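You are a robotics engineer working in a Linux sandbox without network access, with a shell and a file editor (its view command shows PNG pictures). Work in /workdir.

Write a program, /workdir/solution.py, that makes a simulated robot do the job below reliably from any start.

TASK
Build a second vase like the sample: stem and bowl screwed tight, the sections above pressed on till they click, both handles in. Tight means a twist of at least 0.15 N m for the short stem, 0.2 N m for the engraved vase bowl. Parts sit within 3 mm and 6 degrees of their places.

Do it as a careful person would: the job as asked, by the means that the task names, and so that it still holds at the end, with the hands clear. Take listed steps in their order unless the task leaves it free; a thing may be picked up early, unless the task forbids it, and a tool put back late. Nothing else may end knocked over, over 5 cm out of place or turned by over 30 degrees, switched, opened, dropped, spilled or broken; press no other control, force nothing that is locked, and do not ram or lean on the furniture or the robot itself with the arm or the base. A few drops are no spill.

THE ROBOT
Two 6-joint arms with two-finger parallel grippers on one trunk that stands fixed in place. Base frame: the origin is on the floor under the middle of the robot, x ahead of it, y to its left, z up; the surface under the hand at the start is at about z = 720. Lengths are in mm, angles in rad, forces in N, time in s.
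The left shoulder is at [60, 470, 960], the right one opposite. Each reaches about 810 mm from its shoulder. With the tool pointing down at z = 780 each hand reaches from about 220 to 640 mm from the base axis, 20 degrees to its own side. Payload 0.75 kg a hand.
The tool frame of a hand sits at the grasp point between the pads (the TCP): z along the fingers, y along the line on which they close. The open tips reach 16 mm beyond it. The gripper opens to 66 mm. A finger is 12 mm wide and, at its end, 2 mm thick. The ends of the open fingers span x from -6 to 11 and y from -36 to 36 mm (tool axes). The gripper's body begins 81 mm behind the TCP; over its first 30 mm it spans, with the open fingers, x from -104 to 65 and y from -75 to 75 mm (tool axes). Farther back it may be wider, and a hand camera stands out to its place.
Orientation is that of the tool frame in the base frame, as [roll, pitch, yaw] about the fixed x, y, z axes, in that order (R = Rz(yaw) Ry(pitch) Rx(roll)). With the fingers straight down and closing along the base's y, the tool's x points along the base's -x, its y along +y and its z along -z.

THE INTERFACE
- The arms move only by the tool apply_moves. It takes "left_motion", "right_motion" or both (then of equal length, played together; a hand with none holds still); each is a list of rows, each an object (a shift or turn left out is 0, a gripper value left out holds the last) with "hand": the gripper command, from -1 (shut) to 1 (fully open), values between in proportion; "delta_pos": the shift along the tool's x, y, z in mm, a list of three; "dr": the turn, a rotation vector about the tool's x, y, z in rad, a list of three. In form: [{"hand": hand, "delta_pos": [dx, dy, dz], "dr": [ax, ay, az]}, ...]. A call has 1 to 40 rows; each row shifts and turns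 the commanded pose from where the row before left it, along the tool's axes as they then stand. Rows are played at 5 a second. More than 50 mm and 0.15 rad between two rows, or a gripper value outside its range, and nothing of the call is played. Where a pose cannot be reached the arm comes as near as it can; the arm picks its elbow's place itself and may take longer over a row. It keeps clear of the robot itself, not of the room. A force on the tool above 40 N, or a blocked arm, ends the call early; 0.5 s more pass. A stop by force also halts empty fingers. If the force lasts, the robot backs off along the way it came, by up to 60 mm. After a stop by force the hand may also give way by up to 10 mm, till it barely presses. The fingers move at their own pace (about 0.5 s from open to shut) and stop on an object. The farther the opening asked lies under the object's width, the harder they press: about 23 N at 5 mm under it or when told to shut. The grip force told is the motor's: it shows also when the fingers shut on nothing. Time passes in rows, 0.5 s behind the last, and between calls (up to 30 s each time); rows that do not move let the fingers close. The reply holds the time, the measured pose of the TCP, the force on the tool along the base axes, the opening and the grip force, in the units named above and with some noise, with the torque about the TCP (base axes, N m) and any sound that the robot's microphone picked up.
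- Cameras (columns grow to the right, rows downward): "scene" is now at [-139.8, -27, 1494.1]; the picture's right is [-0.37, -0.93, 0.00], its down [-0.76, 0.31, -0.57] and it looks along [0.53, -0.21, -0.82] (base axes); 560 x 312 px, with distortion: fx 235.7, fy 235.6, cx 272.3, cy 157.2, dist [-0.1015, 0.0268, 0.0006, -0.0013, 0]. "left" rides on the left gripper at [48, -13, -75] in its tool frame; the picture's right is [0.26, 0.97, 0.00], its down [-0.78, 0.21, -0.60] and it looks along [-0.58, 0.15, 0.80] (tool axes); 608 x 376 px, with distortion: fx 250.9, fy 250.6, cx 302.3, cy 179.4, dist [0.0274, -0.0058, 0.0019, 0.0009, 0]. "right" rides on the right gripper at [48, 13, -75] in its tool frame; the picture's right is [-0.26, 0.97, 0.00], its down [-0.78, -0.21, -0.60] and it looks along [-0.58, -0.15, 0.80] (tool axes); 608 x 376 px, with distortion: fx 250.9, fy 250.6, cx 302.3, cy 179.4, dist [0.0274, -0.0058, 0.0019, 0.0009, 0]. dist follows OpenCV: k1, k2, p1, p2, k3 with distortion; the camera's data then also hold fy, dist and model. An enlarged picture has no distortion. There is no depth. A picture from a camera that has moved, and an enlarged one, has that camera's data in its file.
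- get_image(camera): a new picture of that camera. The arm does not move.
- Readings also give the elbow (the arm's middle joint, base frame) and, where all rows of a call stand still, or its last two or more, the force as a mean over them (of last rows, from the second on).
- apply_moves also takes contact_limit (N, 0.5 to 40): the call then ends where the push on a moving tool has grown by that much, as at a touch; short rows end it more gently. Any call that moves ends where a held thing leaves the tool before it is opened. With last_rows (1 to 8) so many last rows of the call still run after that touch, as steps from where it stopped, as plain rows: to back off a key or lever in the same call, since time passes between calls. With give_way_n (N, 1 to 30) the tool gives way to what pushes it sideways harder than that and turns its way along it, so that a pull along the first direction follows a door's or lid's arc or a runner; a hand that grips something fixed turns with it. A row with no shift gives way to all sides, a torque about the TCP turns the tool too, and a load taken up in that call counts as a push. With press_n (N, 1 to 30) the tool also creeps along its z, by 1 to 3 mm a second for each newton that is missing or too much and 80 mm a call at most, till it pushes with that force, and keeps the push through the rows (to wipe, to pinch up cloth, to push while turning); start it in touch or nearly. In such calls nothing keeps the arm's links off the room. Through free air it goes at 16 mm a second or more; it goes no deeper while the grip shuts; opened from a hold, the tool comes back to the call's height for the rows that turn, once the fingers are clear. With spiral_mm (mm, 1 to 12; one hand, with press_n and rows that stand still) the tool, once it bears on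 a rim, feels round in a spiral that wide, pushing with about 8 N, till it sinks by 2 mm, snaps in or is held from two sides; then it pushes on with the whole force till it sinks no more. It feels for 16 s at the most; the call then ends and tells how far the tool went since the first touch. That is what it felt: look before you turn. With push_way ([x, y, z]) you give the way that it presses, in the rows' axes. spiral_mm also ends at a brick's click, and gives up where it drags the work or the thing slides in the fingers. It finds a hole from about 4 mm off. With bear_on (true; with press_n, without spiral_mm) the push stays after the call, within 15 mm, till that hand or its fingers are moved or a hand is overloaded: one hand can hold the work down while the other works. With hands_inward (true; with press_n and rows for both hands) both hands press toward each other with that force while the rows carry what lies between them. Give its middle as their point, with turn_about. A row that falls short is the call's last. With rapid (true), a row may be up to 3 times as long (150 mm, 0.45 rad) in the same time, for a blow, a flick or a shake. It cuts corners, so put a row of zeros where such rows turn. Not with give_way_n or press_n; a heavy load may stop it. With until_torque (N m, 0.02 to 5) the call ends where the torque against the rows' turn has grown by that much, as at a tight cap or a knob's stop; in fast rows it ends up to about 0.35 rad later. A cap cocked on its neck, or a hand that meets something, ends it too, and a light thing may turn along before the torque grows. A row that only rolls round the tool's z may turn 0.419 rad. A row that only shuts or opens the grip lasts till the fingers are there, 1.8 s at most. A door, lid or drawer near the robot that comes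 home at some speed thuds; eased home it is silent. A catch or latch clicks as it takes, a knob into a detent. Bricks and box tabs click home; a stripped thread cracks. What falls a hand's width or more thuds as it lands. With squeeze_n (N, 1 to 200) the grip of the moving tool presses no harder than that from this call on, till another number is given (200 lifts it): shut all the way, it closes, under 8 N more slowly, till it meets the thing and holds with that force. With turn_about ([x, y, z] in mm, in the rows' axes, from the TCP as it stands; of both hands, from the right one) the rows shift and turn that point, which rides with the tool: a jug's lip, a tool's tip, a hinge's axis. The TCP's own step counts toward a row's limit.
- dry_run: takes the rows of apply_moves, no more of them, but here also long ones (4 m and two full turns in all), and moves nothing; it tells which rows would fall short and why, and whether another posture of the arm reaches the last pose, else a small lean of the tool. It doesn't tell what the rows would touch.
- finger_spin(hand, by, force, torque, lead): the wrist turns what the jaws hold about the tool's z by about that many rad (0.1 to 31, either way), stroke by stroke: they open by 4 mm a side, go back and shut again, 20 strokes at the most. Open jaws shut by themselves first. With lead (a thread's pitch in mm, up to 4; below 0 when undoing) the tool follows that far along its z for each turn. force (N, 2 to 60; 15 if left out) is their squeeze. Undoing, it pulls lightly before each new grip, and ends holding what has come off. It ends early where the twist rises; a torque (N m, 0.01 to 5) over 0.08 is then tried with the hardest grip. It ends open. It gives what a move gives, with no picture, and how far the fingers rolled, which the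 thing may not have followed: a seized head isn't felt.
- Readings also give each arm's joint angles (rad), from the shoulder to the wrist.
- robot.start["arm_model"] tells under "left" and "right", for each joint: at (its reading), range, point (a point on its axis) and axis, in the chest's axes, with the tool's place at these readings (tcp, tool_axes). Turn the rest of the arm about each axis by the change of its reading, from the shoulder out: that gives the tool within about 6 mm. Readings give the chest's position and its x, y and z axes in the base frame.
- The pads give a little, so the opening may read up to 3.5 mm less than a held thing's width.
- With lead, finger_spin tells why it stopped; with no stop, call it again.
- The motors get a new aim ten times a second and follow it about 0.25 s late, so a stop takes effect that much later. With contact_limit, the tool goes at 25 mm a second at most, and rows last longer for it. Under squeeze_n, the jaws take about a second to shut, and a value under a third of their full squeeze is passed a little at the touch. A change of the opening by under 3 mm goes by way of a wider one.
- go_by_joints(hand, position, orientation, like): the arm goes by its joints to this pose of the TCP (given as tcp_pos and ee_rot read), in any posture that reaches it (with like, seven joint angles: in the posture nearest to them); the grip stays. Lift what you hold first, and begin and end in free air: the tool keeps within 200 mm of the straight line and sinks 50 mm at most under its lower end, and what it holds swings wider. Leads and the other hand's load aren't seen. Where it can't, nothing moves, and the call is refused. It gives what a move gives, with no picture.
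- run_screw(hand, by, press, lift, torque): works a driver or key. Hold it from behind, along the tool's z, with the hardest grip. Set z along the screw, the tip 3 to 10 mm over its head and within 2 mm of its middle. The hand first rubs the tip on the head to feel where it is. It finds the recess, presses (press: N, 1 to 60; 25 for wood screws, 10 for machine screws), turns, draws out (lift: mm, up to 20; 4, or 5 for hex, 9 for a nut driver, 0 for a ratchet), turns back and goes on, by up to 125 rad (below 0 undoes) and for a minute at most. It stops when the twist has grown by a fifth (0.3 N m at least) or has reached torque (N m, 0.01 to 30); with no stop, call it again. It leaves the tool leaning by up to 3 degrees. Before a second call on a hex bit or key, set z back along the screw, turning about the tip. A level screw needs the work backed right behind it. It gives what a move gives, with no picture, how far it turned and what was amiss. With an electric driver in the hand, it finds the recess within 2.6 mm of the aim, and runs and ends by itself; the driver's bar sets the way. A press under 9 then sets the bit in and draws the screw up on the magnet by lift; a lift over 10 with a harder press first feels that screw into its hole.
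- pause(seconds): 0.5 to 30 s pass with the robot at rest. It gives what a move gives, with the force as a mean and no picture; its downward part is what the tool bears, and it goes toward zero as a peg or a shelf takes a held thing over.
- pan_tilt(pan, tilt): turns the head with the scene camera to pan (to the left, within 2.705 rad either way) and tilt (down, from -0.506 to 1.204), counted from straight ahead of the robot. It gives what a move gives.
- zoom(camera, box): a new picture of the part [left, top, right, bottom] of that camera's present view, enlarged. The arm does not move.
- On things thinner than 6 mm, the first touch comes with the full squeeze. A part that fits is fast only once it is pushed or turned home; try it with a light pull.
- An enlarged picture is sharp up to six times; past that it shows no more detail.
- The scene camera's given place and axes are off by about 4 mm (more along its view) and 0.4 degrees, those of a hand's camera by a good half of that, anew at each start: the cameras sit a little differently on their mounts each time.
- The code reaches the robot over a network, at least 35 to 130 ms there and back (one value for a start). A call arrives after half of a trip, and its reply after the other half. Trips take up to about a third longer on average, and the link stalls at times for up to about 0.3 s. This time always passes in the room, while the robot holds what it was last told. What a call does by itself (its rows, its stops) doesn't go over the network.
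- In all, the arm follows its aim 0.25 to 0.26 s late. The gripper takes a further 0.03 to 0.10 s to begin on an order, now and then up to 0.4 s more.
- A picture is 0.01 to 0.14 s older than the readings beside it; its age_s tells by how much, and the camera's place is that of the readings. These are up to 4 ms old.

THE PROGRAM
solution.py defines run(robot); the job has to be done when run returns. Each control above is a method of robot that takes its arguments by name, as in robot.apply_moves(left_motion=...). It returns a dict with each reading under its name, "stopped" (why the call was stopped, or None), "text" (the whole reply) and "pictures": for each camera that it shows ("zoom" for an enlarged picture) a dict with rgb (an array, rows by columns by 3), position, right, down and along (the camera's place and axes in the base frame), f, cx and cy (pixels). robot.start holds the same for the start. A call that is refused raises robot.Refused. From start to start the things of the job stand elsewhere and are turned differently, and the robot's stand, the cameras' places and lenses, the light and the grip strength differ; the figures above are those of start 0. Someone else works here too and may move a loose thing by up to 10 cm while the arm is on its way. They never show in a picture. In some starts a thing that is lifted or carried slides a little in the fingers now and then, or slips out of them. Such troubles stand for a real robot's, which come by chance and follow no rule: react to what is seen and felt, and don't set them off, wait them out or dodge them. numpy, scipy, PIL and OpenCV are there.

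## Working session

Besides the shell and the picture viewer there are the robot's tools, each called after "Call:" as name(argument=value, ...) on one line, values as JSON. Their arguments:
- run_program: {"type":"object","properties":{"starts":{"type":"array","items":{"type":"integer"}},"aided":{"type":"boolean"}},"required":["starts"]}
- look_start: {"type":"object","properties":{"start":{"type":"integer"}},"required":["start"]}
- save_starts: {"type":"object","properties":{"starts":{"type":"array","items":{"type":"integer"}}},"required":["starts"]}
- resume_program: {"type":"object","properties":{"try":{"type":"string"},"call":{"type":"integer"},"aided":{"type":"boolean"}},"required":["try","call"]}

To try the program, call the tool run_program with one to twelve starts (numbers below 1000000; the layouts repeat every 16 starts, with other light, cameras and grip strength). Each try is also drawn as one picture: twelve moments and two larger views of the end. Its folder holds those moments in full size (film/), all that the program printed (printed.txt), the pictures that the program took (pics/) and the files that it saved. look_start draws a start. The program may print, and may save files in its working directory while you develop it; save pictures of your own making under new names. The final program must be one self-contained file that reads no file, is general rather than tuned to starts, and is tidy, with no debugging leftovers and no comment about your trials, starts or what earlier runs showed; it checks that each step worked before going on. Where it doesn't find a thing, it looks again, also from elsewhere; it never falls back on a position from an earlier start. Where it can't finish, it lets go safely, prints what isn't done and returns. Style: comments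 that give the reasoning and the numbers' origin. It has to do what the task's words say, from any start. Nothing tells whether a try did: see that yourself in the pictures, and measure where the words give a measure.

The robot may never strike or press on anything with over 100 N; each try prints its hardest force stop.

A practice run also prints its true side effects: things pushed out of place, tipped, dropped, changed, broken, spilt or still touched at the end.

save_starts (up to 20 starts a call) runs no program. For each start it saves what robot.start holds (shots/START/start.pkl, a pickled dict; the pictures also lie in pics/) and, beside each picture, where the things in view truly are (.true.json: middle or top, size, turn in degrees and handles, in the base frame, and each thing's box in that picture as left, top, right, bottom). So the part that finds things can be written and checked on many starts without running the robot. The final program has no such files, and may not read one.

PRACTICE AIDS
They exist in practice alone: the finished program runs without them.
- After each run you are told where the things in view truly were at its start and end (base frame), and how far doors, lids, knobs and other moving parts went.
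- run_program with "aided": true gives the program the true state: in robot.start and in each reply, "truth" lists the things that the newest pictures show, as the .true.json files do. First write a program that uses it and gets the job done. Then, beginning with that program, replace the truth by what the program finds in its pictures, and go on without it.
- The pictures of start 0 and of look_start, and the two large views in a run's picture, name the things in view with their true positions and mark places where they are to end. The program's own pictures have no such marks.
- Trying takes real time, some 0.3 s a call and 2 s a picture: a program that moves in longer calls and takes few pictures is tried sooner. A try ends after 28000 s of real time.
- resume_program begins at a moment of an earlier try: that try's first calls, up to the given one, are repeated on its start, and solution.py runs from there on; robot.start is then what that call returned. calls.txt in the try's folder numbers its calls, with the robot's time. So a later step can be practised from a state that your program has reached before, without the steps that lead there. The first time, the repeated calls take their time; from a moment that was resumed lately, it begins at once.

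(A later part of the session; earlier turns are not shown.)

```bash
cd /workdir; cat dev/off.py dev/t21.py dev/lib.py dev/layouts.py; cat dev/dcell.py dev/ckpt.py dev/job0.py dev/show.py
```

```text
from layouts import *
import time
TN={'block':'handle block','sample':'sample vase','sign':'sample sign'}
class Fake:
    class Refused(Exception): pass
    def __init__(s,k): s.start=pickle.load(open('/workdir/shots/%d/start.pkl'%k,'rb'))
def offline(k,cls=Planner):
    c=cls(Fake(k)); L=layout(k); c.missing={}
    if 'sample sign' not in L: L['sample sign']=dict(centre=np.array(L['sample vase']['centre'])+[-80,-20,0],yaw=-90)
    for n in KIT:
        t=L[TN.get(n,n)]; c.things[n]=Thing(KIT[n],frame([*t['centre'][:2],TABLE],rot(UP*math.radians(t['yaw']+90*(n=='sign')))))
    for arm in c.arms.values():
        side=np.sign(arm.chain.shoulder[1]); arm.q=arm.reach(facing([280,500*side,1080],0.13*side,0.1))
    return c
def lean(h): return -math.asin(h[2,0])
from off import *
def show(g): return 'NONE' if g.arm is None else '%s%.2f/%.1f'%(g.arm.hand[0],lean(g.hold),g.cost)
for k in map(int,sys.argv[1:]):
    c=offline(k); t=time.time(); line=[]
    try: site=c.choose_site()
    except Trouble as e: print(k,e); continue
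    line.append('%.0fs site %s moved %.0f dl %.0f dr %.0f'%(time.time()-t,site[:2].round(),norm(site-c.vase.place),norm((site-c.left.chain.shoulder)[:2]),norm((site-c.right.chain.shoulder)[:2])))
    for n in ORDER:
        G=c.grasps(n,c.things[n].pose,c.posts(n)); G0=c.grasps(n,c.things[n].pose,c.posts(n,'foot'))
        goals=all_round(frame(site)) if n=='foot' else c.seats(n)
        g=c.plan(n,G,goals)
        if g.cost>1.2:
            line.append('%s %s (pick %s, no tower %s)'%(n,show(g),show(G[0]) if G else '-',show(G0[0]) if G0 else '-'))
            if g.cost>AWKWARD and G and n!='foot': line[-1]+=' relay '+show(c.plan(n,G,c.resting_places(n,c.posts(n))))
        if n=='foot': c.vase.pose=frame(site)
        else: c.vacated+=c.things.pop(n).posts(); c.vase.pieces.append((SHAPES[n],inverse(c.vase.pose)@goals[0][1]))
    B=c.things['block']
    for j in (1,2):
        B.pieces=[KIT['block'][0]]+[KIT['block'][2]]*(j==1)
        G=c.grasps('handle',B.pose@KIT['block'][j][1],c.posts())
        line.append('H%d %s'%(j,show(G[0]) if G else '-'))
    B.pieces=KIT['block']; line.append('block '+show(c.plan('block',c.grasps('block',B.pose,c.posts('block')),c.resting_places('block',c.posts('block')))))
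    print(k,' | '.join(line),'%.0fs'%(time.time()-t),flush=True)
import os,glob,sys,pickle,json
_src=''.join(open(f).read() for f in sorted(glob.glob('/workdir/src/[a-z]_*.py')))
exec(compile(_src,'/workdir/dev/_all.py','exec')); open('/workdir/dev/_all.py','w').write(_src)
sys.path.insert(0,'/workdir/dev')
from mont import mont
np.set_printoptions(precision=2,suppress=True,linewidth=200)
NAMES={'vase foot':'foot','black foot bead':'bead','short stem':'stem','engraved vase bowl':'bowl','copper band':'band','lugged shoulder':'shoulder','copper collar':'collar','black neck':'neck','round knop':'knop','fluted mouth':'mouth'}
def truth_bodies(truth):
    out={}
    for t in truth:
        if t['name'] in NAMES:
            n=NAMES[t['name']]; out[n]=Body(SHAPES[n],frame([t['centre'][0],t['centre'][1],TABLE],rot(UP*math.radians(t['yaw']))))
    return out
def draw(view,bodies,S=1,pixels=4,crop=None):
    im=np.clip(view.rgb,0,255).astype(np.uint8)[:,:,::-1].copy()
    if S!=1: im=cv2.resize(im,None,fx=S,fy=S,interpolation=cv2.INTER_CUBIC)
    for b in bodies:
        if not b.drawn: continue
        o=Outline(view,b,bodies,pixels)
        for uv,rim in zip(o.uv,o.rim):
            cv2.circle(im,tuple(int(x) for x in ((uv+0.5)*S-0.5)*16),14,(0,255,0) if rim else (255,0,255),-1,cv2.LINE_AA,4)
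    if crop is not None:
        c=view.project(crop[0])*S; h=crop[1]
        im=cv2.getRectSubPix(im,(2*h,2*h),(float(int(c[0])),float(int(c[1]))))
    return im
def mkview(pic,pose=None,table=None):
    rgb=np.float32(pic['rgb'])
    return View(pic,pose,np.median(rgb[:len(rgb)*2//3].reshape(-1,3),axis=0) if table is None else table)
def loadpic(f):
    p=json.load(open(f+'.json')); p['rgb']=cv2.imread(f+'.png')[:,:,::-1].copy(); return p
def stack_bodies(T,mover=None,upto=10):
    z=0;out=[]
    for n in ORDER[:upto]:
        out.append(Body(SHAPES[n],T@frame([0,0,z]),mover)); z+=SHAPES[n].seat
    return out
from lib import *
def layout(k):
    out={}; 
    for f in sorted(glob.glob('/workdir/shots/%d/pics/*.true.json'%k)):
        d=json.load(open(f)); d=d if isinstance(d,list) else d.get('things',d)
        for t in d:
            n=NAMES.get(t['name'],t['name'])
            if n=='scroll handle': continue
            out[n]=t
    return out
if __name__=='__main__':
    Z=[]
    for k in range(16):
        L=layout(k); im=np.full((330,460,3),255,np.uint8); s=0.4
        P=lambda x,y:(int((600-y)*s),int((820-x)*s))
        for y in (470,-470):
            cv2.circle(im,P(60,y),4,(0,0,0),-1); cv2.circle(im,P(60,y),int(590*s),(200,200,200),1)
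        for n,t in L.items():
            c=t['centre']
            if n in SHAPES:
                cv2.circle(im,P(*c[:2]),int(SHAPES[n].radius*s),(0,0,255) if n=='foot' else (0,120,0),1); cv2.putText(im,n[:3],P(*c[:2]),0,0.3,(0,0,0),1)
            elif 'size' in t:
                a=math.radians(t['yaw']); u=np.array([math.cos(a),math.sin(a)]); w=np.array([-u[1],u[0]])
                pts=[P(*(np.array(c[:2])+i*u*t['size'][0]/2+j*w*t['size'][1]/2)) for i,j in ((1,1),(1,-1),(-1,-1),(-1,1))]
                cv2.polylines(im,[np.array(pts)],True,(200,0,0),1)
        cv2.putText(im,'%d missing %s'%(k,[n for n in ORDER if n not in L]),(3,12),0,0.4,(0,0,0),1); cv2.rectangle(im,(0,0),(459,329),(0,0,0)); Z.append(im)
        sv=np.array(L['sample vase']['centre'][:2]) if 'sample vase' in L else None
        rel=np.array([np.array(L[n]['centre'][:2])-sv for n in ORDER if n in L])
        print(k,'sample',sv,'rel x',rel[:,0].min(),rel[:,0].max(),'y',rel[:,1].min(),rel[:,1].max(),'foot',np.array(L['foot']['centre'][:2])-sv,'block',np.array(L['handle block']['centre'][:2])-sv,L['handle block']['yaw'],'far',[(n,int(math.hypot(L[n]['centre'][0]-60,L[n]['centre'][1]-470))) for n in ORDER if n in L and math.hypot(L[n]['centre'][0]-60,L[n]['centre'][1]-470)>585])
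    mont(Z,'/workdir/pics/m.png',4)

import sys
np.set_printoptions(precision=2, suppress=True, linewidth=200)
NAMES={'vase foot':'foot','black foot bead':'bead','short stem':'stem','engraved vase bowl':'bowl','copper band':'band','lugged shoulder':'shoulder','copper collar':'collar','black neck':'neck','round knop':'knop','fluted mouth':'mouth'}
STD = ('time_s', 'left_', 'right_', 'chest', 'head pan')
def extra(r): return ' | '.join(l for l in r['text'].split('\n') if not l.startswith(STD) and 'joints allow' not in l)
class DCell(Cell):
    def __init__(s, robot):
        s.ncalls = 0; s.rec = []; s.true = {}; s.tag = ''; s.note(robot.start.get('truth'))
        Cell.__init__(s, robot)
    def note(s, truth):
        for t in truth or []: s.true[NAMES.get(t['name'], t['name'])] = t
    def call(s, name, **kw):
        s.ncalls += 1; r = Cell.call(s, name, **kw); s.r = r; s.note(r.get('truth'))
        if 'left_tcp_pos' in r and extra(r): print('   #', s.ncalls, name, extra(r))
        return r
    def look(s, camera, at=None, span=30.):
        v = Cell.look(s, camera, at, span); p = s.r['pictures']
        s.rec.append(dict(tag=sys._getframe(1).f_code.co_name + ' ' + s.tag, camera=camera, pic=p.get('zoom') or p[camera], pose=v.pose, table=s.greys[camera], tools={h: a.tool for h, a in s.arms.items()}, gaps={h: a.gap for h, a in s.arms.items()}, truth=s.r.get('truth'), view=None))
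        v.index = len(s.rec) - 1
        return v
    def mark(s, v, bodies):
        pts = [Outline(v, b, bodies, 7) for b in bodies if b.drawn]
        s.rec[v.index]['dots'] = [(o.uv, o.rim) for o in pts]; s.rec[v.index]['fitpose'] = v.pose
    def save(s): pickle.dump(s.rec, open('rec.pkl', 'wb'))
    def from_truth(s):
        for n in ORDER:
            t = s.true[n]; s.loose[n] = Body(SHAPES[n], frame([*t['centre'][:2], TABLE], rot(UP * math.radians(t['yaw']))))
        c = s.true['sample vase']['centre']; b = s.true['handle block']['centre']
        s.fixed = [(c[0], c[1], 60, 950), (c[0], c[1], 32, 1010), (c[0] - 80, c[1] - 20, 42, 750), (b[0], b[1], 56, 816), (c[0] + 259, c[1] + 495, 100, 850)]

import pickle, io, base64, zlib
def _registry(robot):
    reg = {'robot': robot}
    reg.update({'class ' + k: v for k, v in globals().items() if isinstance(v, type) and v.__module__ == Arm.__module__})
    reg.update({'shape ' + k: v for k, v in SHAPES.items()})
    reg.update({'const ' + k: v for k, v in globals().items() if isinstance(v, Shape)})
    return reg
def checkpoint(cell, name):
    ids = {id(v): k for k, v in _registry(cell.robot).items()}
    keep = {k: cell.__dict__.pop(k) for k in ('rec', 'r') if k in cell.__dict__}
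    class P(pickle.Pickler):
        def persistent_id(s, o):
            if isinstance(o, np.ndarray) and o.size > 100000: return 'blank %s' % ' '.join(map(str, o.shape))
            return ids.get(id(o))
    f = io.BytesIO(); P(f).dump(cell); cell.__dict__.update(keep)
    open('ck_%s.txt' % name, 'w').write('STATE = %r\n' % base64.b64encode(zlib.compress(f.getvalue())).decode())
    print('checkpoint', name, 'call', cell.ncalls)
def restore(robot):
    reg = _registry(robot)
    class U(pickle.Unpickler):
        def persistent_load(s, k): return np.zeros([int(x) for x in k.split()[1:]], np.float32) if k.startswith('blank') else reg[k]
    cell = U(io.BytesIO(zlib.decompress(base64.b64decode(STATE)))).load(); cell.rec = []
    return cell

GRIP = dict(foot=28, bead=3.5, stem=11, bowl=40, band=4, shoulder=4, collar=4, neck=10, knop=7, mouth=37)   # height of the tips
class Job(DCell):
    def locate(s, arm, name):
        b = s.loose[name]; mid = apply(b.pose, [0, 0, b.shape.height / 2]); s.tag = name
        v = s.look(arm.hand, mid, max(b.shape.radius, b.shape.height / 2) + 14)
        scene = [b] + s.bystanders(name) + s.hands()
        sh, sc = best_shift(v, [b], scene, 7 * v.scale(mid))
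        d = v.pose[:3, :2] @ sh / v.scale(mid); ray = unit(mid - v.eye); b.pose = shifted(b.pose, d - ray * d[2] / ray[2])
        m = b.mover = Mover(mid, spread((4, 4, 0.8), (0.004, 0.004, 0.06)))
        q = fit([(v, None)], scene, (3, 2, 1.2, 0.8, 0.5)); s.mark(v, scene)
        b.pose = m.motion @ b.pose; b.mover = None
        print('locate', name, q[0], (b.pose[:3, 3] - [*s.true[name]['centre'][:2], TABLE]).round(1))
        return m.cov
    def pick(s, arm, name, lean=0., turn=0., x=1.5):
        b = s.loose[name]
        def grasp():
            P = apply(b.pose, [0, 0, GRIP[name]])
            return facing(P, heading(P - arm.chain.shoulder), lean, turn) @ frame([-x, 0, -16])
        if not s.go(arm, grasp() @ frame([0, 0, -48]), opening=OPEN): print('no way', name); return False
        s.locate(arm, name)
        T = grasp(); top = max(b.shape.height - GRIP[name] + 3, 8)
        if name in ('stem', 'bowl'):
            arm.settle(T @ frame([0, 0, -top]), within=0.5); arm.shift([0, 0, -top], 4)
            arm.shift(T[:3, 3] - arm.tool[:3, 3])
        else:
            arm.glide(T @ frame([0, 0, -top]), 8)
            arm.shift(np.r_[(T @ frame([0, 0, -top]))[:2, 3] - arm.tool[:2, 3], 0])
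            arm.glide(T, 5)
            if abs(T[2, 3] - arm.tool[2, 3]) > 1: arm.shift(T[:3, 3] - arm.tool[:3, 3])
        e = difference(T, arm.tool)
        arm.grip(0)
        arm.held = Body(b.shape, inverse(arm.tool) @ b.pose); arm.held.pose[1, 3] = 0; del s.loose[name]
        print('gripped', name, 'gap', arm.gap, 'err', e[:3].round(1), np.degrees(e[3:]).round(1), 'held', arm.held.pose[:3, 3])
        arm.glide(shifted(arm.tool, [0, 0, 60]), 8)
        return True
    def observe(s, arm, slack=0.3):
        side = arm.other; top = apply(s.vase, [0, 0, s.seat()])
        cov = s.vase_cov + spread(slack, 0.002)
        vm = Mover(top, cov); bodies = s.sections(vm); focus = bodies[-2:]; hm = None
        if arm.held is not None:
            pose = arm.tool @ arm.held.pose; sh = arm.held.shape; mid = apply(pose, [0, 0, sh.height / 2])
            hm = Mover(mid, spread(2, 0.04)); held = Body(sh, pose, hm); bodies.append(held)
            own = s.look(arm.hand, (mid + top) / 2, max(sh.radius, 20) + 16)
            at = (mid + top) / 2; span = max(sh.radius, (mid[2] - top[2] + sh.height / 2) / 2 + 16)
        else:
            own = s.look(arm.hand, top, 48); at = top; span = 50
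        sv = s.look(side.hand, at, span)
        scene = bodies + s.hands(arm) + s.bystanders()
        shift, sc = best_shift(sv, [b for b in scene if b.drawn], scene, 8 * sv.scale(at))
        sv.pose = shifted(sv.pose, -sv.pose[:3, :2] @ shift / sv.scale(at))
        cam = Mover(at, spread(3, 0.008))
        q = fit([(own, None), (sv, cam)], scene, (2.5, 1.5, 1, 0.7, 0.5))
        s.mark(own, scene); s.mark(sv, scene)
        s.vase = vm.motion @ s.vase; s.vase_cov = vm.cov
        txt = 'observe %s vase %s cam %s' % (' '.join('%d:%.2f' % x for x in q[max(len(bodies) - 3, 0):len(bodies) + 2] if x[0]), vm.x[:3], (sv.pose[:3, :2] @ shift / sv.scale(at) - cam.x[:3]).round(1))
        if hm is not None:
            arm.held.pose = inverse(arm.tool) @ hm.motion @ held.pose
            rel = inverse(s.vase @ frame([0, 0, s.seat()])) @ arm.tool @ arm.held.pose
            txt += ' held %s %s rel %s tilt %.1f' % (hm.x[:3], np.degrees(hm.x[3:5]).round(1), s.vase[:3, :3] @ rel[:3, 3], math.degrees(math.acos(min(rel[2, 2], 1))))
        print(txt)
    def over(s, arm, R, height, keep=False):
        """Tool pose, turned like R, with the held part `height` above its seat."""
        if not keep: R = rot(swing(R @ arm.held.pose[:3, 2], s.vase[:3, 2])) @ R
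        return frame(apply(s.vase, [0, 0, s.seat() + height]) - R @ arm.held.pose[:3, 3], R)
    def state(s, arm, tag):
        P = apply(arm.tool, arm.held.pose[:3, 3]) if arm.held is not None else arm.tool[:3, 3]
        print('  ', tag, P - apply(s.vase, [0, 0, s.seat()]), 'F', arm.force, 'T', arm.torque, 'lag', (1000 * (arm.q - arm.aim)).round(0), 'gap', arm.gap)
    def align(s, arm, turn=0., keep=False):
        last = SHAPES[s.built[-1]]; depth = last.height - last.seat if s.built[-1] != 'bead' else 11.1
        R = facing([0, 0, 0], heading(s.vase[:3, 3] - arm.chain.shoulder), 0, turn)[:3, :3]
        s.go(arm, s.over(arm, R, depth + 22, keep))
        arm.glide(s.over(arm, R, depth + 12, keep), 5)
        s.observe(arm)
        for k in range(2):
            n = s.ncalls; ok = arm.settle(s.over(arm, R, depth + 2.5, keep), arm.held.pose[:3, 3]); print('   settle', ok, s.ncalls - n)
            s.observe(arm, 0.15)
            e = s.over(arm, R, depth + 2.5, keep) @ arm.held.pose; e = e[:3, 3] - apply(arm.tool, arm.held.pose[:3, 3])
            if norm(e[:2]) < 0.6: break
        return depth
    def roll(s, arm, angle, rate=0.4, **kw):
        n = int(abs(angle) / rate) + 1
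        return arm.play([arm.command @ frame(R=rot([0, 0, angle * k / n])) for k in range(1, n + 1)], **kw)
    def press(s, arm, F, rows=4, q=None):
        P = apply(arm.tool, arm.held.pose[:3, 3]) if arm.held is not None else apply(arm.tool, [3.5, 0, 16])
        return arm.ramp(arm.pushing(arm.q if q is None else q, vec(0, 0, -F), P), rows, 1)
    def turn(s, arm, angle, rate=0.14, sink=0., **kw):
        n = int(abs(angle) / rate) + 1; P = arm.held.pose[:3, 3] * [1, 1, 0]
        return arm.play([shifted(arm.command @ twist(vec(0, 0, 0, 0, 0, angle * k / n), P), [0, 0, -sink * k / n]) for k in range(1, n + 1)], **kw)
    def yaws(s, names):
        print('   yaw', [(n, s.true[n]['yaw'], s.true[n]['centre']) for n in names])
    def regrip(s, arm, name, tip, x=3.5, turn=-2.7):
        s.press(arm, 0); P = arm.tool @ arm.held.pose; sh = arm.held.shape
        arm.grip(min(2 * sh.radius + 14, 66))
        def pose(): at = apply(P, [0, 0, tip]); return facing(at, heading(at - arm.chain.shoulder), 0, turn) @ frame([-x, 0, -16])
        T = pose(); a = abs(arm.q[5] - arm.posture(T)[5])
        if a > 0.3: s.turn(arm, -a)
        arm.glide(T, 3); arm.held.pose = inverse(arm.tool) @ P
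        s.observe(arm, 1.0); P = arm.tool @ arm.held.pose; T = pose()
        for k in range(4):
            e = difference(T, arm.tool)
            if norm(e[:2]) < 0.8 and abs(e[2]) < 0.6: break
            arm.shift(e[:3])
        e = difference(T, arm.tool); arm.grip(0); arm.held.pose = inverse(arm.tool) @ P; print('   regrip', k, 'err', e[:3], 'gap', arm.gap)
    def screw(s, arm, name, forces, tip, below):
        for k, F in enumerate(forces):
            s.regrip(arm, name, tip)
            s.press(arm, F); s.state(arm, 'press')
            for j in range(3):
                s.turn(arm, 1.8, sink=0.4); s.state(arm, 'roll')
            s.observe(arm, 1.0); s.yaws(below + [name]); print('   held', arm.held.pose[:3, 3])
import pickle,sys,cv2,numpy as np
sys.path.insert(0,'/workdir/dev')
from mont import mont
import glob,re
run=glob.glob('/workdir/runs/%s_*'%sys.argv[1])[0]
R=pickle.load(open(run+'/rec.pkl','rb'))
pat=sys.argv[2]; cols=int(sys.argv[3]) if len(sys.argv)>3 else 3; sc=float(sys.argv[4]) if len(sys.argv)>4 else 1
ims=[]
for i,r in enumerate(R):
    if re.search(pat,'#%d %s'%(i,r['tag'])):
        im=r['pic']['rgb'][:,:,::-1]
        im=np.ascontiguousarray(im)
        for uv,rim in r.get('dots',[]) if len(sys.argv)<6 else []:
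            for p,k in zip(uv,rim): cv2.circle(im,tuple(int(x) for x in p*16),14,(0,255,0) if k else (255,0,255),-1,cv2.LINE_AA,4)
        if r['camera']!='scene': im=im[::-1,::-1]
        im=cv2.resize(np.ascontiguousarray(im),None,fx=sc,fy=sc,interpolation=cv2.INTER_AREA); cv2.putText(im,'%d %s'%(i,r['tag']),(3,12),0,0.45,(0,255,255),1); ims.append(im)
print(len(ims)); mont(ims,'/workdir/pics/m.png',cols)
```

```bash
cd /workdir; ls runs; ls runs/024_start12 runs/026_start16; cat dev/x11.py dev/x12.py | head -250
```

```text
002_start1
003_start0
004_start0
005_start0
006_start7
007_start1
008_start8
009_start6
010_start6
011_start6
012_start6
013_start12
014_start12
015_start12
016_start12
017_start12
018_start12
019_start12
020_start12
021_start12
022_start12
023_start12
024_start12
025_start16
025_start17
025_start18
025_start19
025_start20
025_start21
025_start22
025_start23
026_start24
026_start25
026_start26
026_start28
026_start29
026_start30
026_start31
runs/024_start12:
calls.txt
ck_h1.txt
ck_over1.txt
film
film.png
pics
printed.txt
rec.pkl
solution.py

def sections(s, mover=None):
    return [Body(SHAPES[name], s.vase @ frame([0, 0, s.seat(k)], rot(UP * s.turns.get(name, 0))), mover) for k, name in enumerate(s.built)] + [Body(HANDLE, s.vase @ T, mover) for T in s.handles]
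Job.sections = sections
def socket(c, k): return frame([0, 0, c.seat(5)], rot(UP * (c.turns['shoulder'] + math.pi * k))) @ frame(LUG - [0, 0, 12])
def obs(s, arm, k, slack):
    side = arm.other; top = apply(s.vase @ socket(s, k), [0, 0, 12])
    vm = Mover(top, s.vase_cov + spread(slack, (0.002 + slack * 0.002, 0.002 + slack * 0.002, 0.03 * slack))); bodies = s.sections(vm)
    pose = arm.tool @ arm.held.pose; hm = Mover(apply(pose, [6, 0, 77]), spread(1.0, 0.04)); held = Body(HANDLE, pose, hm); bodies.append(held)
    own = s.look(arm.hand, top + [0, 0, 18], 42); sv = s.look(side.hand, top + [0, 0, 25], 55)
    scene = bodies + s.hands(arm) + s.bystanders()
    if slack > 1:
        shift, sc = best_shift(own, bodies[:-1], scene, 8 * own.scale(top)); vm.x[:3] = own.pose[:3, :2] @ shift / own.scale(top); print('own shift', vm.x[:3])
    shift, sc = best_shift(sv, [b for b in scene if b.drawn], scene, 10 * sv.scale(top))
    sv.pose = shifted(sv.pose, -sv.pose[:3, :2] @ shift / sv.scale(top)); cam = Mover(top, spread(3, 0.008))
    q = fit([(own, None), (sv, cam)], scene, (3, 2.5, 1.5, 1, 0.7, 0.5)); s.mark(own, scene); s.mark(sv, scene)
    s.vase = vm.motion @ s.vase; s.vase_cov = vm.cov; arm.held.pose = inverse(arm.tool) @ hm.motion @ held.pose
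    rel = inverse(s.vase @ socket(s, k)) @ arm.tool @ arm.held.pose
    print('obs', ' '.join('%d:%.2f' % x for x in q if x[0]), 'vase', vm.x[:3], np.degrees(vm.x[3:]), 'held', hm.x[:3], np.degrees(hm.x[3:]), 'REL', rel[:3, 3], np.degrees(rotvec(rel[:3, :3])))
def insert(c, b, k):
    def over(out, up): return c.vase @ socket(c, k) @ frame([out, 0, up]) @ inverse(b.held.pose)
    def state(tag): print('  ', tag, (inverse(c.vase @ socket(c, k)) @ b.tool @ b.held.pose)[:3, 3], 'F', b.force, 'gap', b.gap)
    S = c.vase @ socket(c, k); c.tag = 'insert'
    print('watch', c.watch(b.other, S[:3, 3] + [0, 0, 25], heading(S[:3, 0]) + math.pi / 2))
    print('go', c.go(b, over(45, 30)), b.q); b.glide(over(0, 22), 6); obs(c, b, k, 3.)
    for j in range(2):
        print('settle', b.settle(over(0, 14.5), b.held.pose[:3, 3], 0.3)); obs(c, b, k, 0.15)
        e = (inverse(c.vase @ socket(c, k)) @ b.tool @ b.held.pose)[:3, 3]
        if norm(e[:2]) < 0.45: break
    checkpoint(c, 'over%d' % k); c.heard = ''
    for j in range(4): b.shift([0, 0, -3.3], 1.2); state('down')
    obs(c, b, k, 0.5)
    for F in (6, 9, 12, 15):
        c.press(b, F, 2); state('press %d' % F)
        if c.heard: break
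    obs(c, b, k, 0.5)
    c.press(b, 0, 2); b.grip(30); b.held = None; c.handles.append(socket(c, k)); b.glide(b.tool @ frame([0, 0, -45]), 6)
def run(robot):
    c = restore(robot); a = c.arms['left']; b = c.arms['right']
    try:
        SHAPES['shoulder'].radius = 38; SHAPES['mouth'].radius = 29
        c.turns = {'shoulder': math.radians(64) - heading(c.vase[:3, 0]), 'mouth': math.radians(-121) - heading(c.vase[:3, 0])}; c.handles = []
        insert(c, b, 1); print(c.true['scroll handle']); checkpoint(c, 'h1')
        c.park(b)
        P = apply(c.vase, [0, 0, c.seat(9) + 37]); T = facing(P, heading(P - a.chain.shoulder), 0, -1.6) @ frame([-3.5, 0, -16])
        print('go', c.go(a, shifted(T, [0, 0, 30]), opening=OPEN)); c.look('left', P, 45)
        a.glide(T, 4); a.shift(T[:3, 3] - a.tool[:3, 3]); a.grip(0); print('gap', a.gap)
        a.held = Body(SHAPES['mouth'], frame([3.5, 0, 16]))
        for j in range(3): c.turn(a, math.pi / 3); print(a.force, a.torque, a.tool[:3, 3] - T[:3, 3])
        c.look('left', P, 45); c.yaws(['foot', 'stem', 'bowl', 'band', 'shoulder', 'collar', 'neck', 'knop', 'mouth'])
        a.grip(66); a.held = None; a.glide(shifted(a.tool, [0, 0, 30]), 6); c.look('left', P, 45); c.look('scene')
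        c.yaws(['foot', 'shoulder', 'mouth'])
    finally:
        c.save()

def run(robot):
    c = DCell(robot); a = c.arms['left']; b = c.arms['right']
    try:
        c.park(a); c.park(b)
        c.call('pan_tilt', pan=0.05, tilt=0.9); c.look('scene')
        for x in (330, 560):
            for y in (-260, 60, 380): c.look('scene', vec(x, y, 740), 150)
        for r in c.rec: r['true'] = c.true
        if 'sample vase' in c.true and abs(c.true['sample vase']['centre'][1] + 115) < 1:
            for x in (110, 150, 190, 230):
                T = facing([x, 150, 960], 0.)
                D = inverse(a.command) @ T
                r = robot.dry_run(left_motion=[{'delta_pos': D[:3, 3].tolist(), 'dr': rotvec(D[:3, :3]).tolist()}] + [{'delta_pos': [0, 0, 10]}] * 20)
                print(x, r['text'][:400])
    finally:
        c.save()ls: cannot access 'runs/026_start16': No such file or directory
```

```bash
cd /workdir; for f in x6 x7 x8 x9 x10; do echo "== $f"; cat dev/$f.py; done | cut -c1-260; cat dev/mont.py
```

```text
== x6

def run(robot):
    c = restore(robot); a = c.arms['left']; b = c.arms['right']
    try:
        a.shift([0, 0, -12.5], 1.5); c.state(a, 'down')
        c.press(a, 14); c.state(a, 'press')
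        for k in range(4):
            for j in range(4):
                c.roll(a, 1.3); c.state(a, 'roll')
            c.observe(a)
            c.press(a, 0)
            P = a.tool @ a.held.pose
            a.grip(38); c.roll(a, -5.2); a.grip(0); c.state(a, 'shut')
            a.held.pose = inverse(a.tool) @ P
            c.press(a, 14 if k < 2 else 20); c.state(a, 'press')
        c.observe(a)
    finally:
        c.save()
== x7

def run(robot):
    c = restore(robot); a = c.arms['left']; b = c.arms['right']
    try:
        a.shift([0, 0, -12.5], 1.5); c.state(a, 'down'); c.yaws(['foot', 'stem'])
        c.screw(a, 'stem', (10, 10, 12, 16), 23.0, ['foot'])
        c.press(a, 0); a.grip(50); a.held = None; c.built.append('stem'); a.glide(shifted(a.tool, [0, 0, 45]), 8); c.observe(a, 1.0)
        checkpoint(c, 'stem')
        c.watch(b, c.vase[:3, 3] + [0, 0, 90], heading(c.vase[:3, 3] - a.chain.shoulder) + math.pi / 2)
        c.pick(a, 'bowl', x=3.5); c.tag = 'bowl'
        d = c.align(a, -2.7, True)
        checkpoint(c, 'bowl0')
        for k in range(3): a.shift([0, 0, -3.5], 1.5); c.state(a, 'down')
        c.observe(a)
    finally:
        c.save()
== x8

def run(robot):
    c = restore(robot); a = c.arms['left']; b = c.arms['right']
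    try:
        a.shift([0, 0, -10.5], 1.5); c.state(a, 'down'); c.yaws(['foot', 'stem', 'bowl'])
        c.screw(a, 'bowl', (12, 12, 12, 26), 51.2, ['foot', 'stem'])
        c.press(a, 0); a.grip(66); a.held = None; c.built.append('bowl'); a.glide(shifted(a.tool, [0, 0, 45]), 8); c.observe(a, 1.0)
        c.yaws(['foot', 'stem', 'bowl'])
        checkpoint(c, 'bowl')
        c.watch(b, c.vase[:3, 3] + [0, 0, 120], heading(c.vase[:3, 3] - a.chain.shoulder) + math.pi / 2)
        c.pick(a, 'band', x=3.5); c.tag = 'band'
        d = c.align(a)
        checkpoint(c, 'band0')
        for k in range(3): a.shift([0, 0, -3.], 1.5); c.state(a, 'down')
        for F in (6, 9, 12, 15, 18): c.press(a, F, 2); c.state(a, 'press %d' % F)
        c.observe(a)
    finally:
        c.save()
== x9

def run(robot):
    c = restore(robot); a = c.arms['left']; b = c.arms['right']
    def click(name, d):
        a.shift([0, 0, -(d + 2.5 - 1.5)], 1.5); c.state(a, 'down'); c.heard = ''
        for F in (6, 9, 12, 15, 18, 21):
            c.press(a, F, 2); c.state(a, 'press %d' % F)
            if 'snap' in c.heard or 'click' in c.heard: break
        c.observe(a)
        c.press(a, 0, 2); a.grip(min(66, a.gap + 16)); a.held = None; c.built.append(name)
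        a.glide(shifted(a.tool, [0, 0, SHAPES[name].height - GRIP[name] + 15]), 8)
    try:
        SHAPES['shoulder'].radius = 38; SHAPES['mouth'].radius = 29
        click('band', 6)
        for name in ORDER[5:]:
            c.tag = name; hd = heading(c.vase[:3, 3] - a.chain.shoulder)
            if name in ('neck', 'mouth'): c.watch(b, c.vase[:3, 3] + [0, 0, c.seat() + 15], hd + math.pi / 2)
            turn = 0.; put = 0.
            if name == 'shoulder':
                P = c.loose[name].pose
                turn = wrap(heading(P[:3, 3] - a.chain.shoulder) - heading(P[:3, 0]), math.pi)
                put = wrap(hd - heading(c.vase[:3, 3] - b.chain.shoulder), math.pi)
            c.pick(a, name, turn=turn, x=3.5); c.tag = name
            d = c.align(a, put)
            click(name, d)
            if name == 'shoulder':
                sh = c.true['shoulder']; print(sh)
            checkpoint(c, name)
        c.park(a)
        print(c.true)
    finally:
        c.save()
== x10

def run(robot):
    c = restore(robot); a = c.arms['left']; b = c.arms['right']
    try:
        SHAPES['shoulder'].radius = 38; SHAPES['mouth'].radius = 29
        t = c.true['handle block']; B = frame([*t['centre'][:2], TABLE], rot(UP * math.radians(t['yaw'])))
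        c.loose['block'] = Body(BLOCK, B); del c.fixed[3]
        for k, u in enumerate((-28, 28)): c.loose['handle%d' % k] = Body(HANDLE, B @ frame([u, 0, 12], rot(-UP * math.pi / 2)))
        h = c.loose['handle0']; P = h.pose[:3, 3] + [0, 0, 45]; c.tag = 'handle'
        c.park(a); c.park(b)
        print('watch', c.watch(a, P, 0., 100)); c.look('left', P, 55); c.look('left', P + [54, -17, 0], 55)
        print('go', c.go(b, h.pose @ HOLD @ frame([0, 0, -40]), opening=40), b.q)
        v = c.look('right', P, 55); bodies = list(c.loose.values()); scene = bodies + c.hands()
        m = Mover(P, spread((4, 4, 1.5), (0.004, 0.004, 0.06)))
        for body in bodies: body.mover = m
        print(fit([(v, None)], scene, (4, 3, 2, 1.2, 0.8)), m.x); c.mark(v, scene)
        for body in bodies: body.pose = m.motion @ body.pose; body.mover = None
        T = h.pose @ HOLD
        b.glide(T @ frame([0, 0, -10]), 6); b.glide(T, 4); b.shift(T[:3, 3] - b.tool[:3, 3]); print('err', difference(T, b.tool))
        c.look('right', P, 55); c.look('left', P, 55)
        b.grip(0); print('gap', b.gap, b.force)
        b.held = Body(HANDLE, inverse(b.tool) @ h.pose); del c.loose['handle0']
        c.look('right', P, 55); c.look('left', P, 55)
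        T = b.tool
        for k in range(1, 5):
            b.glide(shifted(T, [0, 0, 5 * k]), 2.5); print(b.tool[:3, 3] - T[:3, 3], b.force, b.gap)
        c.look('left', P, 55)
        b.glide(shifted(T, [0, 0, 110]), 8)
        checkpoint(c, 'hold')
        for turn in (0, -0.7, -1.3):
            Q = apply(b.tool @ b.held.pose, [0, 0, 41])
            if turn: print(c.go(b, twist(vec(0, 0, 0, 0, 0, -0.65), Q) @ b.tool))
            c.look('right', Q, 50); c.look('left', Q, 50); c.look('left', Q - [0, 0, 28], 20); c.look('right', Q - [0, 0, 30], 20)
            for r in c.rec[-4:]: r['held'] = b.tool @ b.held.pose
        print(c.true['scroll handle'], c.true['handle block'])
    finally:
        c.save()
import sys, cv2, numpy as np, os
def mont(files, out, cols=4, crop=None, scale=1.0, label=True):
    ims=[]
    for f in files:
        im=cv2.imread(f) if isinstance(f,str) else f
        if crop: im=im[crop[1]:crop[3],crop[0]:crop[2]]
        if scale!=1: im=cv2.resize(im,None,fx=scale,fy=scale,interpolation=cv2.INTER_AREA if scale<1 else cv2.INTER_CUBIC)
        im=im.copy()
        if label and isinstance(f,str): cv2.putText(im,os.path.basename(f)[:-4],(3,12),cv2.FONT_HERSHEY_SIMPLEX,0.4,(0,255,255),1)
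        ims.append(im)
    h=max(i.shape[0] for i in ims); w=max(i.shape[1] for i in ims)
    rows=(len(ims)+cols-1)//cols
    M=np.zeros((rows*h,cols*w,3),np.uint8)
    for k,i in enumerate(ims): M[k//cols*h:k//cols*h+i.shape[0],k%cols*w:k%cols*w+i.shape[1]]=i
    cv2.imwrite(out,M)
if __name__=='__main__':
    import argparse
    a=argparse.ArgumentParser(); a.add_argument('files',nargs='+'); a.add_argument('-o',default='/workdir/pics/m.png'); a.add_argument('-c',type=int,default=4); a.add_argument('--crop',type=int,nargs=4); a.add_argument('-s',type=float,default=1)
    a=a.parse_args(); mont(a.files,a.o,a.c,a.crop,a.s)
```

```bash
cd /workdir; cat runs/020_start12/printed.txt | cut -c1-220 | head -120; python3 dev/layouts.py > /dev/null
```

```text
   down [-0.2  -0.67  3.68] F [-2.5  3.1  8.7] T [0.1  0.06 0.  ] lag [-3.  4.  2. -2.  4.  2.] gap 26.8
   yaw [('foot', 11.0, [374.0, 132.0, 741.0]), ('stem', -112.0, [374.0, 132.0, 776.0])]
observe 150:0.97 251:0.86 446:0.85 343:0.78 vase [-0.23  0.01 -0.07] cam [ 0.9  0.9 -1.9] held [-0.28  0.33 -0.01] [-0.2 -0.3] rel [-0.56 -0.05  4.05] tilt 0.6
   regrip 2 err [-0.27  0.5  -0.58] gap 23.0
   press [-0.69  0.47  3.92] F [1.3 0.5 4.7] T [-0.09 -0.08  0.01] lag [-1.  4. -1.  1. -1. -5.] gap 23.0
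   roll [-1.15  0.83  3.58] F [0.3 0.  3.8] T [-0.12 -0.09  0.01] lag [-1.  2.  3. -0. -4.  7.] gap 22.9
   roll [-1.49  0.64  3.  ] F [-1.4  0.2  8.7] T [-0.01  0.12  0.11] lag [-1.  4. -1.  2.  2. 10.] gap 22.9
   roll [-1.99  0.6   2.43] F [ 1.3 -0.3 10.1] T [0.12 0.04 0.05] lag [ 1.  4. -1. -2.  3.  3.] gap 22.9
observe 143:0.97 250:0.88 453:0.83 353:0.86 vase [-1.66  0.54  0.05] cam [ 0.3  0.8 -1.6] held [-0.11 -0.03  0.32] [ 0.9 -0.8] rel [-0.16  0.35  2.7 ] tilt 0.8
   yaw [('foot', 10.0, [372.0, 133.0, 741.0]), ('stem', -59.0, [372.0, 133.0, 775.0])]
   held [ 2.93  0.04 38.95]
observe 145:0.97 252:0.85 461:0.83 346:0.70 vase [-0.4   0.31 -0.02] cam [ 0.9  1.1 -1.9] held [-0.31  0.09  0.2 ] [-0.4  0.3] rel [-0.54  0.    2.97] tilt 0.7
   regrip 3 err [ 0.01 -0.2   1.88] gap 23.1
   press [-0.35 -0.11  2.91] F [ 0.4 -0.2  5.4] T [-0.1  -0.02 -0.04] lag [-0.  4. -1.  0. -4.  1.] gap 23.1
   roll [-3.07  1.06  2.49] F [-1.2  0.   5.3] T [0.05 0.06 0.08] lag [ 2.  0.  7.  1. -3. 15.] gap 23.1
   roll [-2.61  1.14  2.08] F [-3.1  2.1 10.4] T [-0.02 -0.16  0.07] lag [ 0.  5. -2.  3.  8.  8.] gap 22.8
   roll [-3.09  0.65  1.42] F [-0.6  1.5 11.1] T [0.18 0.01 0.07] lag [ 2.  7. -6.  1. 13.  6.] gap 22.8
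observe 142:0.96 253:0.91 445:0.81 370:0.91 vase [-2.66  0.23 -0.08] cam [ 0.6  1.3 -1.7] held [-0.15 -0.01  0.17] [-0.  -1.1] rel [-0.2   0.42  1.66] tilt 0.8
   yaw [('foot', 6.0, [369.0, 134.0, 741.0]), ('stem', -9.0, [369.0, 134.0, 774.0])]
   held [ 4.08  0.15 36.88]
observe 150:0.97 255:0.87 460:0.86 353:0.76 vase [-0.58  0.89  0.05] cam [ 0.6  1.  -1.8] held [-0.09 -0.05  0.19] [-0.4  0.2] rel [-0.55  0.01  1.92] tilt 0.7
   regrip 1 err [ 0.01  0.15 -0.48] gap 23.0
   press [-0.48 -0.01  1.69] F [-0.6  0.4  7.3] T [-0.11 -0.08  0.01] lag [-0.  1. -3. -0. -4. -1.] gap 23.0
   roll [-2.81  0.61  1.27] F [-1.1 -0.6  5.2] T [-0.06 -0.06  0.07] lag [ 1. -3.  6.  4. -8.  5.] gap 23.0
   roll [-2.42  1.23  0.48] F [-1.5  0.   9.9] T [0.03 0.   0.04] lag [ 0.  3. -6.  2.  7.  7.] gap 23.0
   roll [-2.36  0.93 -0.03] F [-0.5  0.3 11.3] T [0.05 0.01 0.08] lag [ 3.  2. -3. -3.  4.  7.] gap 23.0
observe 143:0.99 256:0.91 456:0.84 361:0.87 vase [-2.18  0.34 -0.04] cam [ 0.2  1.1 -1.6] held [-0.21 -0.24  0.58] [ 0.3 -0.6] rel [-0.19  0.44  0.59] tilt 0.8
   yaw [('foot', 3.0, [366.0, 135.0, 741.0]), ('stem', 42.0, [366.0, 135.0, 773.0])]
   held [ 3.75  0.21 39.  ]
observe 147:0.98 257:0.88 453:0.85 358:0.73 vase [-0.32  0.42 -0.15] cam [ 0.7  1.  -1.6] held [-0.32 -0.01  0.01] [-0.5  0.3] rel [-0.55  0.01  0.85] tilt 0.8
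   regrip 3 err [ 0.27 -1.39 -0.56] gap 23.4
   press [ 0.14 -0.26  0.66] F [ 2.8 -3.2 11.1] T [-0.05  0.05  0.01] lag [-0. -5. -9. -0. -7. -0.] gap 23.4
   roll [-1.95 -0.22  0.01] F [ 0.5 -2.7  8.7] T [0.03 0.06 0.08] lag [  3.  -8.  -2.   1. -10.  10.] gap 23.4
   roll [-1.53  3.02 -1.77] F [ 0.9 -0.9 11.6] T [0.04 0.   0.26] lag [-3. -3. -6.  1.  1. 20.] gap 23.3
   roll [-0.95  1.79 -2.89] F [ 2.1 -2.  12.9] T [ 0.05 -0.04  0.3 ] lag [-1. -1. -7. -1. -3. 18.] gap 23.4
observe 143:0.99 266:0.89 416:0.85 371:0.74 vase [-1.4   0.82  0.24] cam [-0.3  1.1 -1.5] held [-0.15 -0.75  3.12] [-0.2 -0.9] rel [0.63 0.15 0.  ] tilt 0.4
   yaw [('foot', -117.0, [364.0, 136.0, 741.0]), ('stem', 107.0, [364.0, 136.0, 772.0])]
   held [ 5.19  0.16 36.72]
observe 133:0.99 190:0.77 357:0.90 294:0.80 vase [-0.3   0.66 -0.02] cam [-0.7 -0.2 -0.9]
checkpoint stem call 172
locate bowl (581, 0.8967297762478486) [-0.3  0.8  1.9]
gripped bowl gap 56.6 err [ 1.6 -0.4  1.1] [-0.  -0.2 -0. ] held [ 1.31  0.   54.91]
observe 57:0.70 196:0.83 747:0.92 201:0.71 vase [0.12 0.26 0.4 ] cam [-0.  -0.4 -2.8] held [-0.59 -0.05 -0.26] [-0.1  0.1] rel [-0.72  0.3  21.  ] tilt 0.6
   settle True 3
observe 53:0.68 176:0.85 742:0.92 215:0.71 vase [-0.16  0.15 -0.21] cam [ 0.2 -0.5 -2.7] held [0.   0.01 0.  ] [ 0. -0.] rel [ 0.05 -0.02 13.17] tilt 0.5
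checkpoint bowl0 call 191
   down [ 0.11 -0.15  9.91] F [ 0.2 -0.1  0.1] T [ 0.03  0.02 -0.05] lag [-7. 10.  1. -2.  4. -4.] gap 56.6
   down [ 0.25 -0.51  6.82] F [ 0.8 -0.5 -1.1] T [ 0.05  0.03 -0.02] lag [-7. 10.  0. -2.  4. -4.] gap 56.6
   down [ 0.28 -0.65  5.19] F [-0.7  0.7  5.9] T [ 0.16 -0.11  0.02] lag [-6.  6. -1. -2.  8. -3.] gap 56.6
observe 49:0.51 172:0.84 771:0.91 224:0.72 vase [ 0.24 -0.58  0.49] cam [ 0.  -0.5 -2.4] held [ 0.02  0.01 -0.08] [-0.  -0.1] rel [ 0.1  -0.06  4.62] tilt 0.1
```

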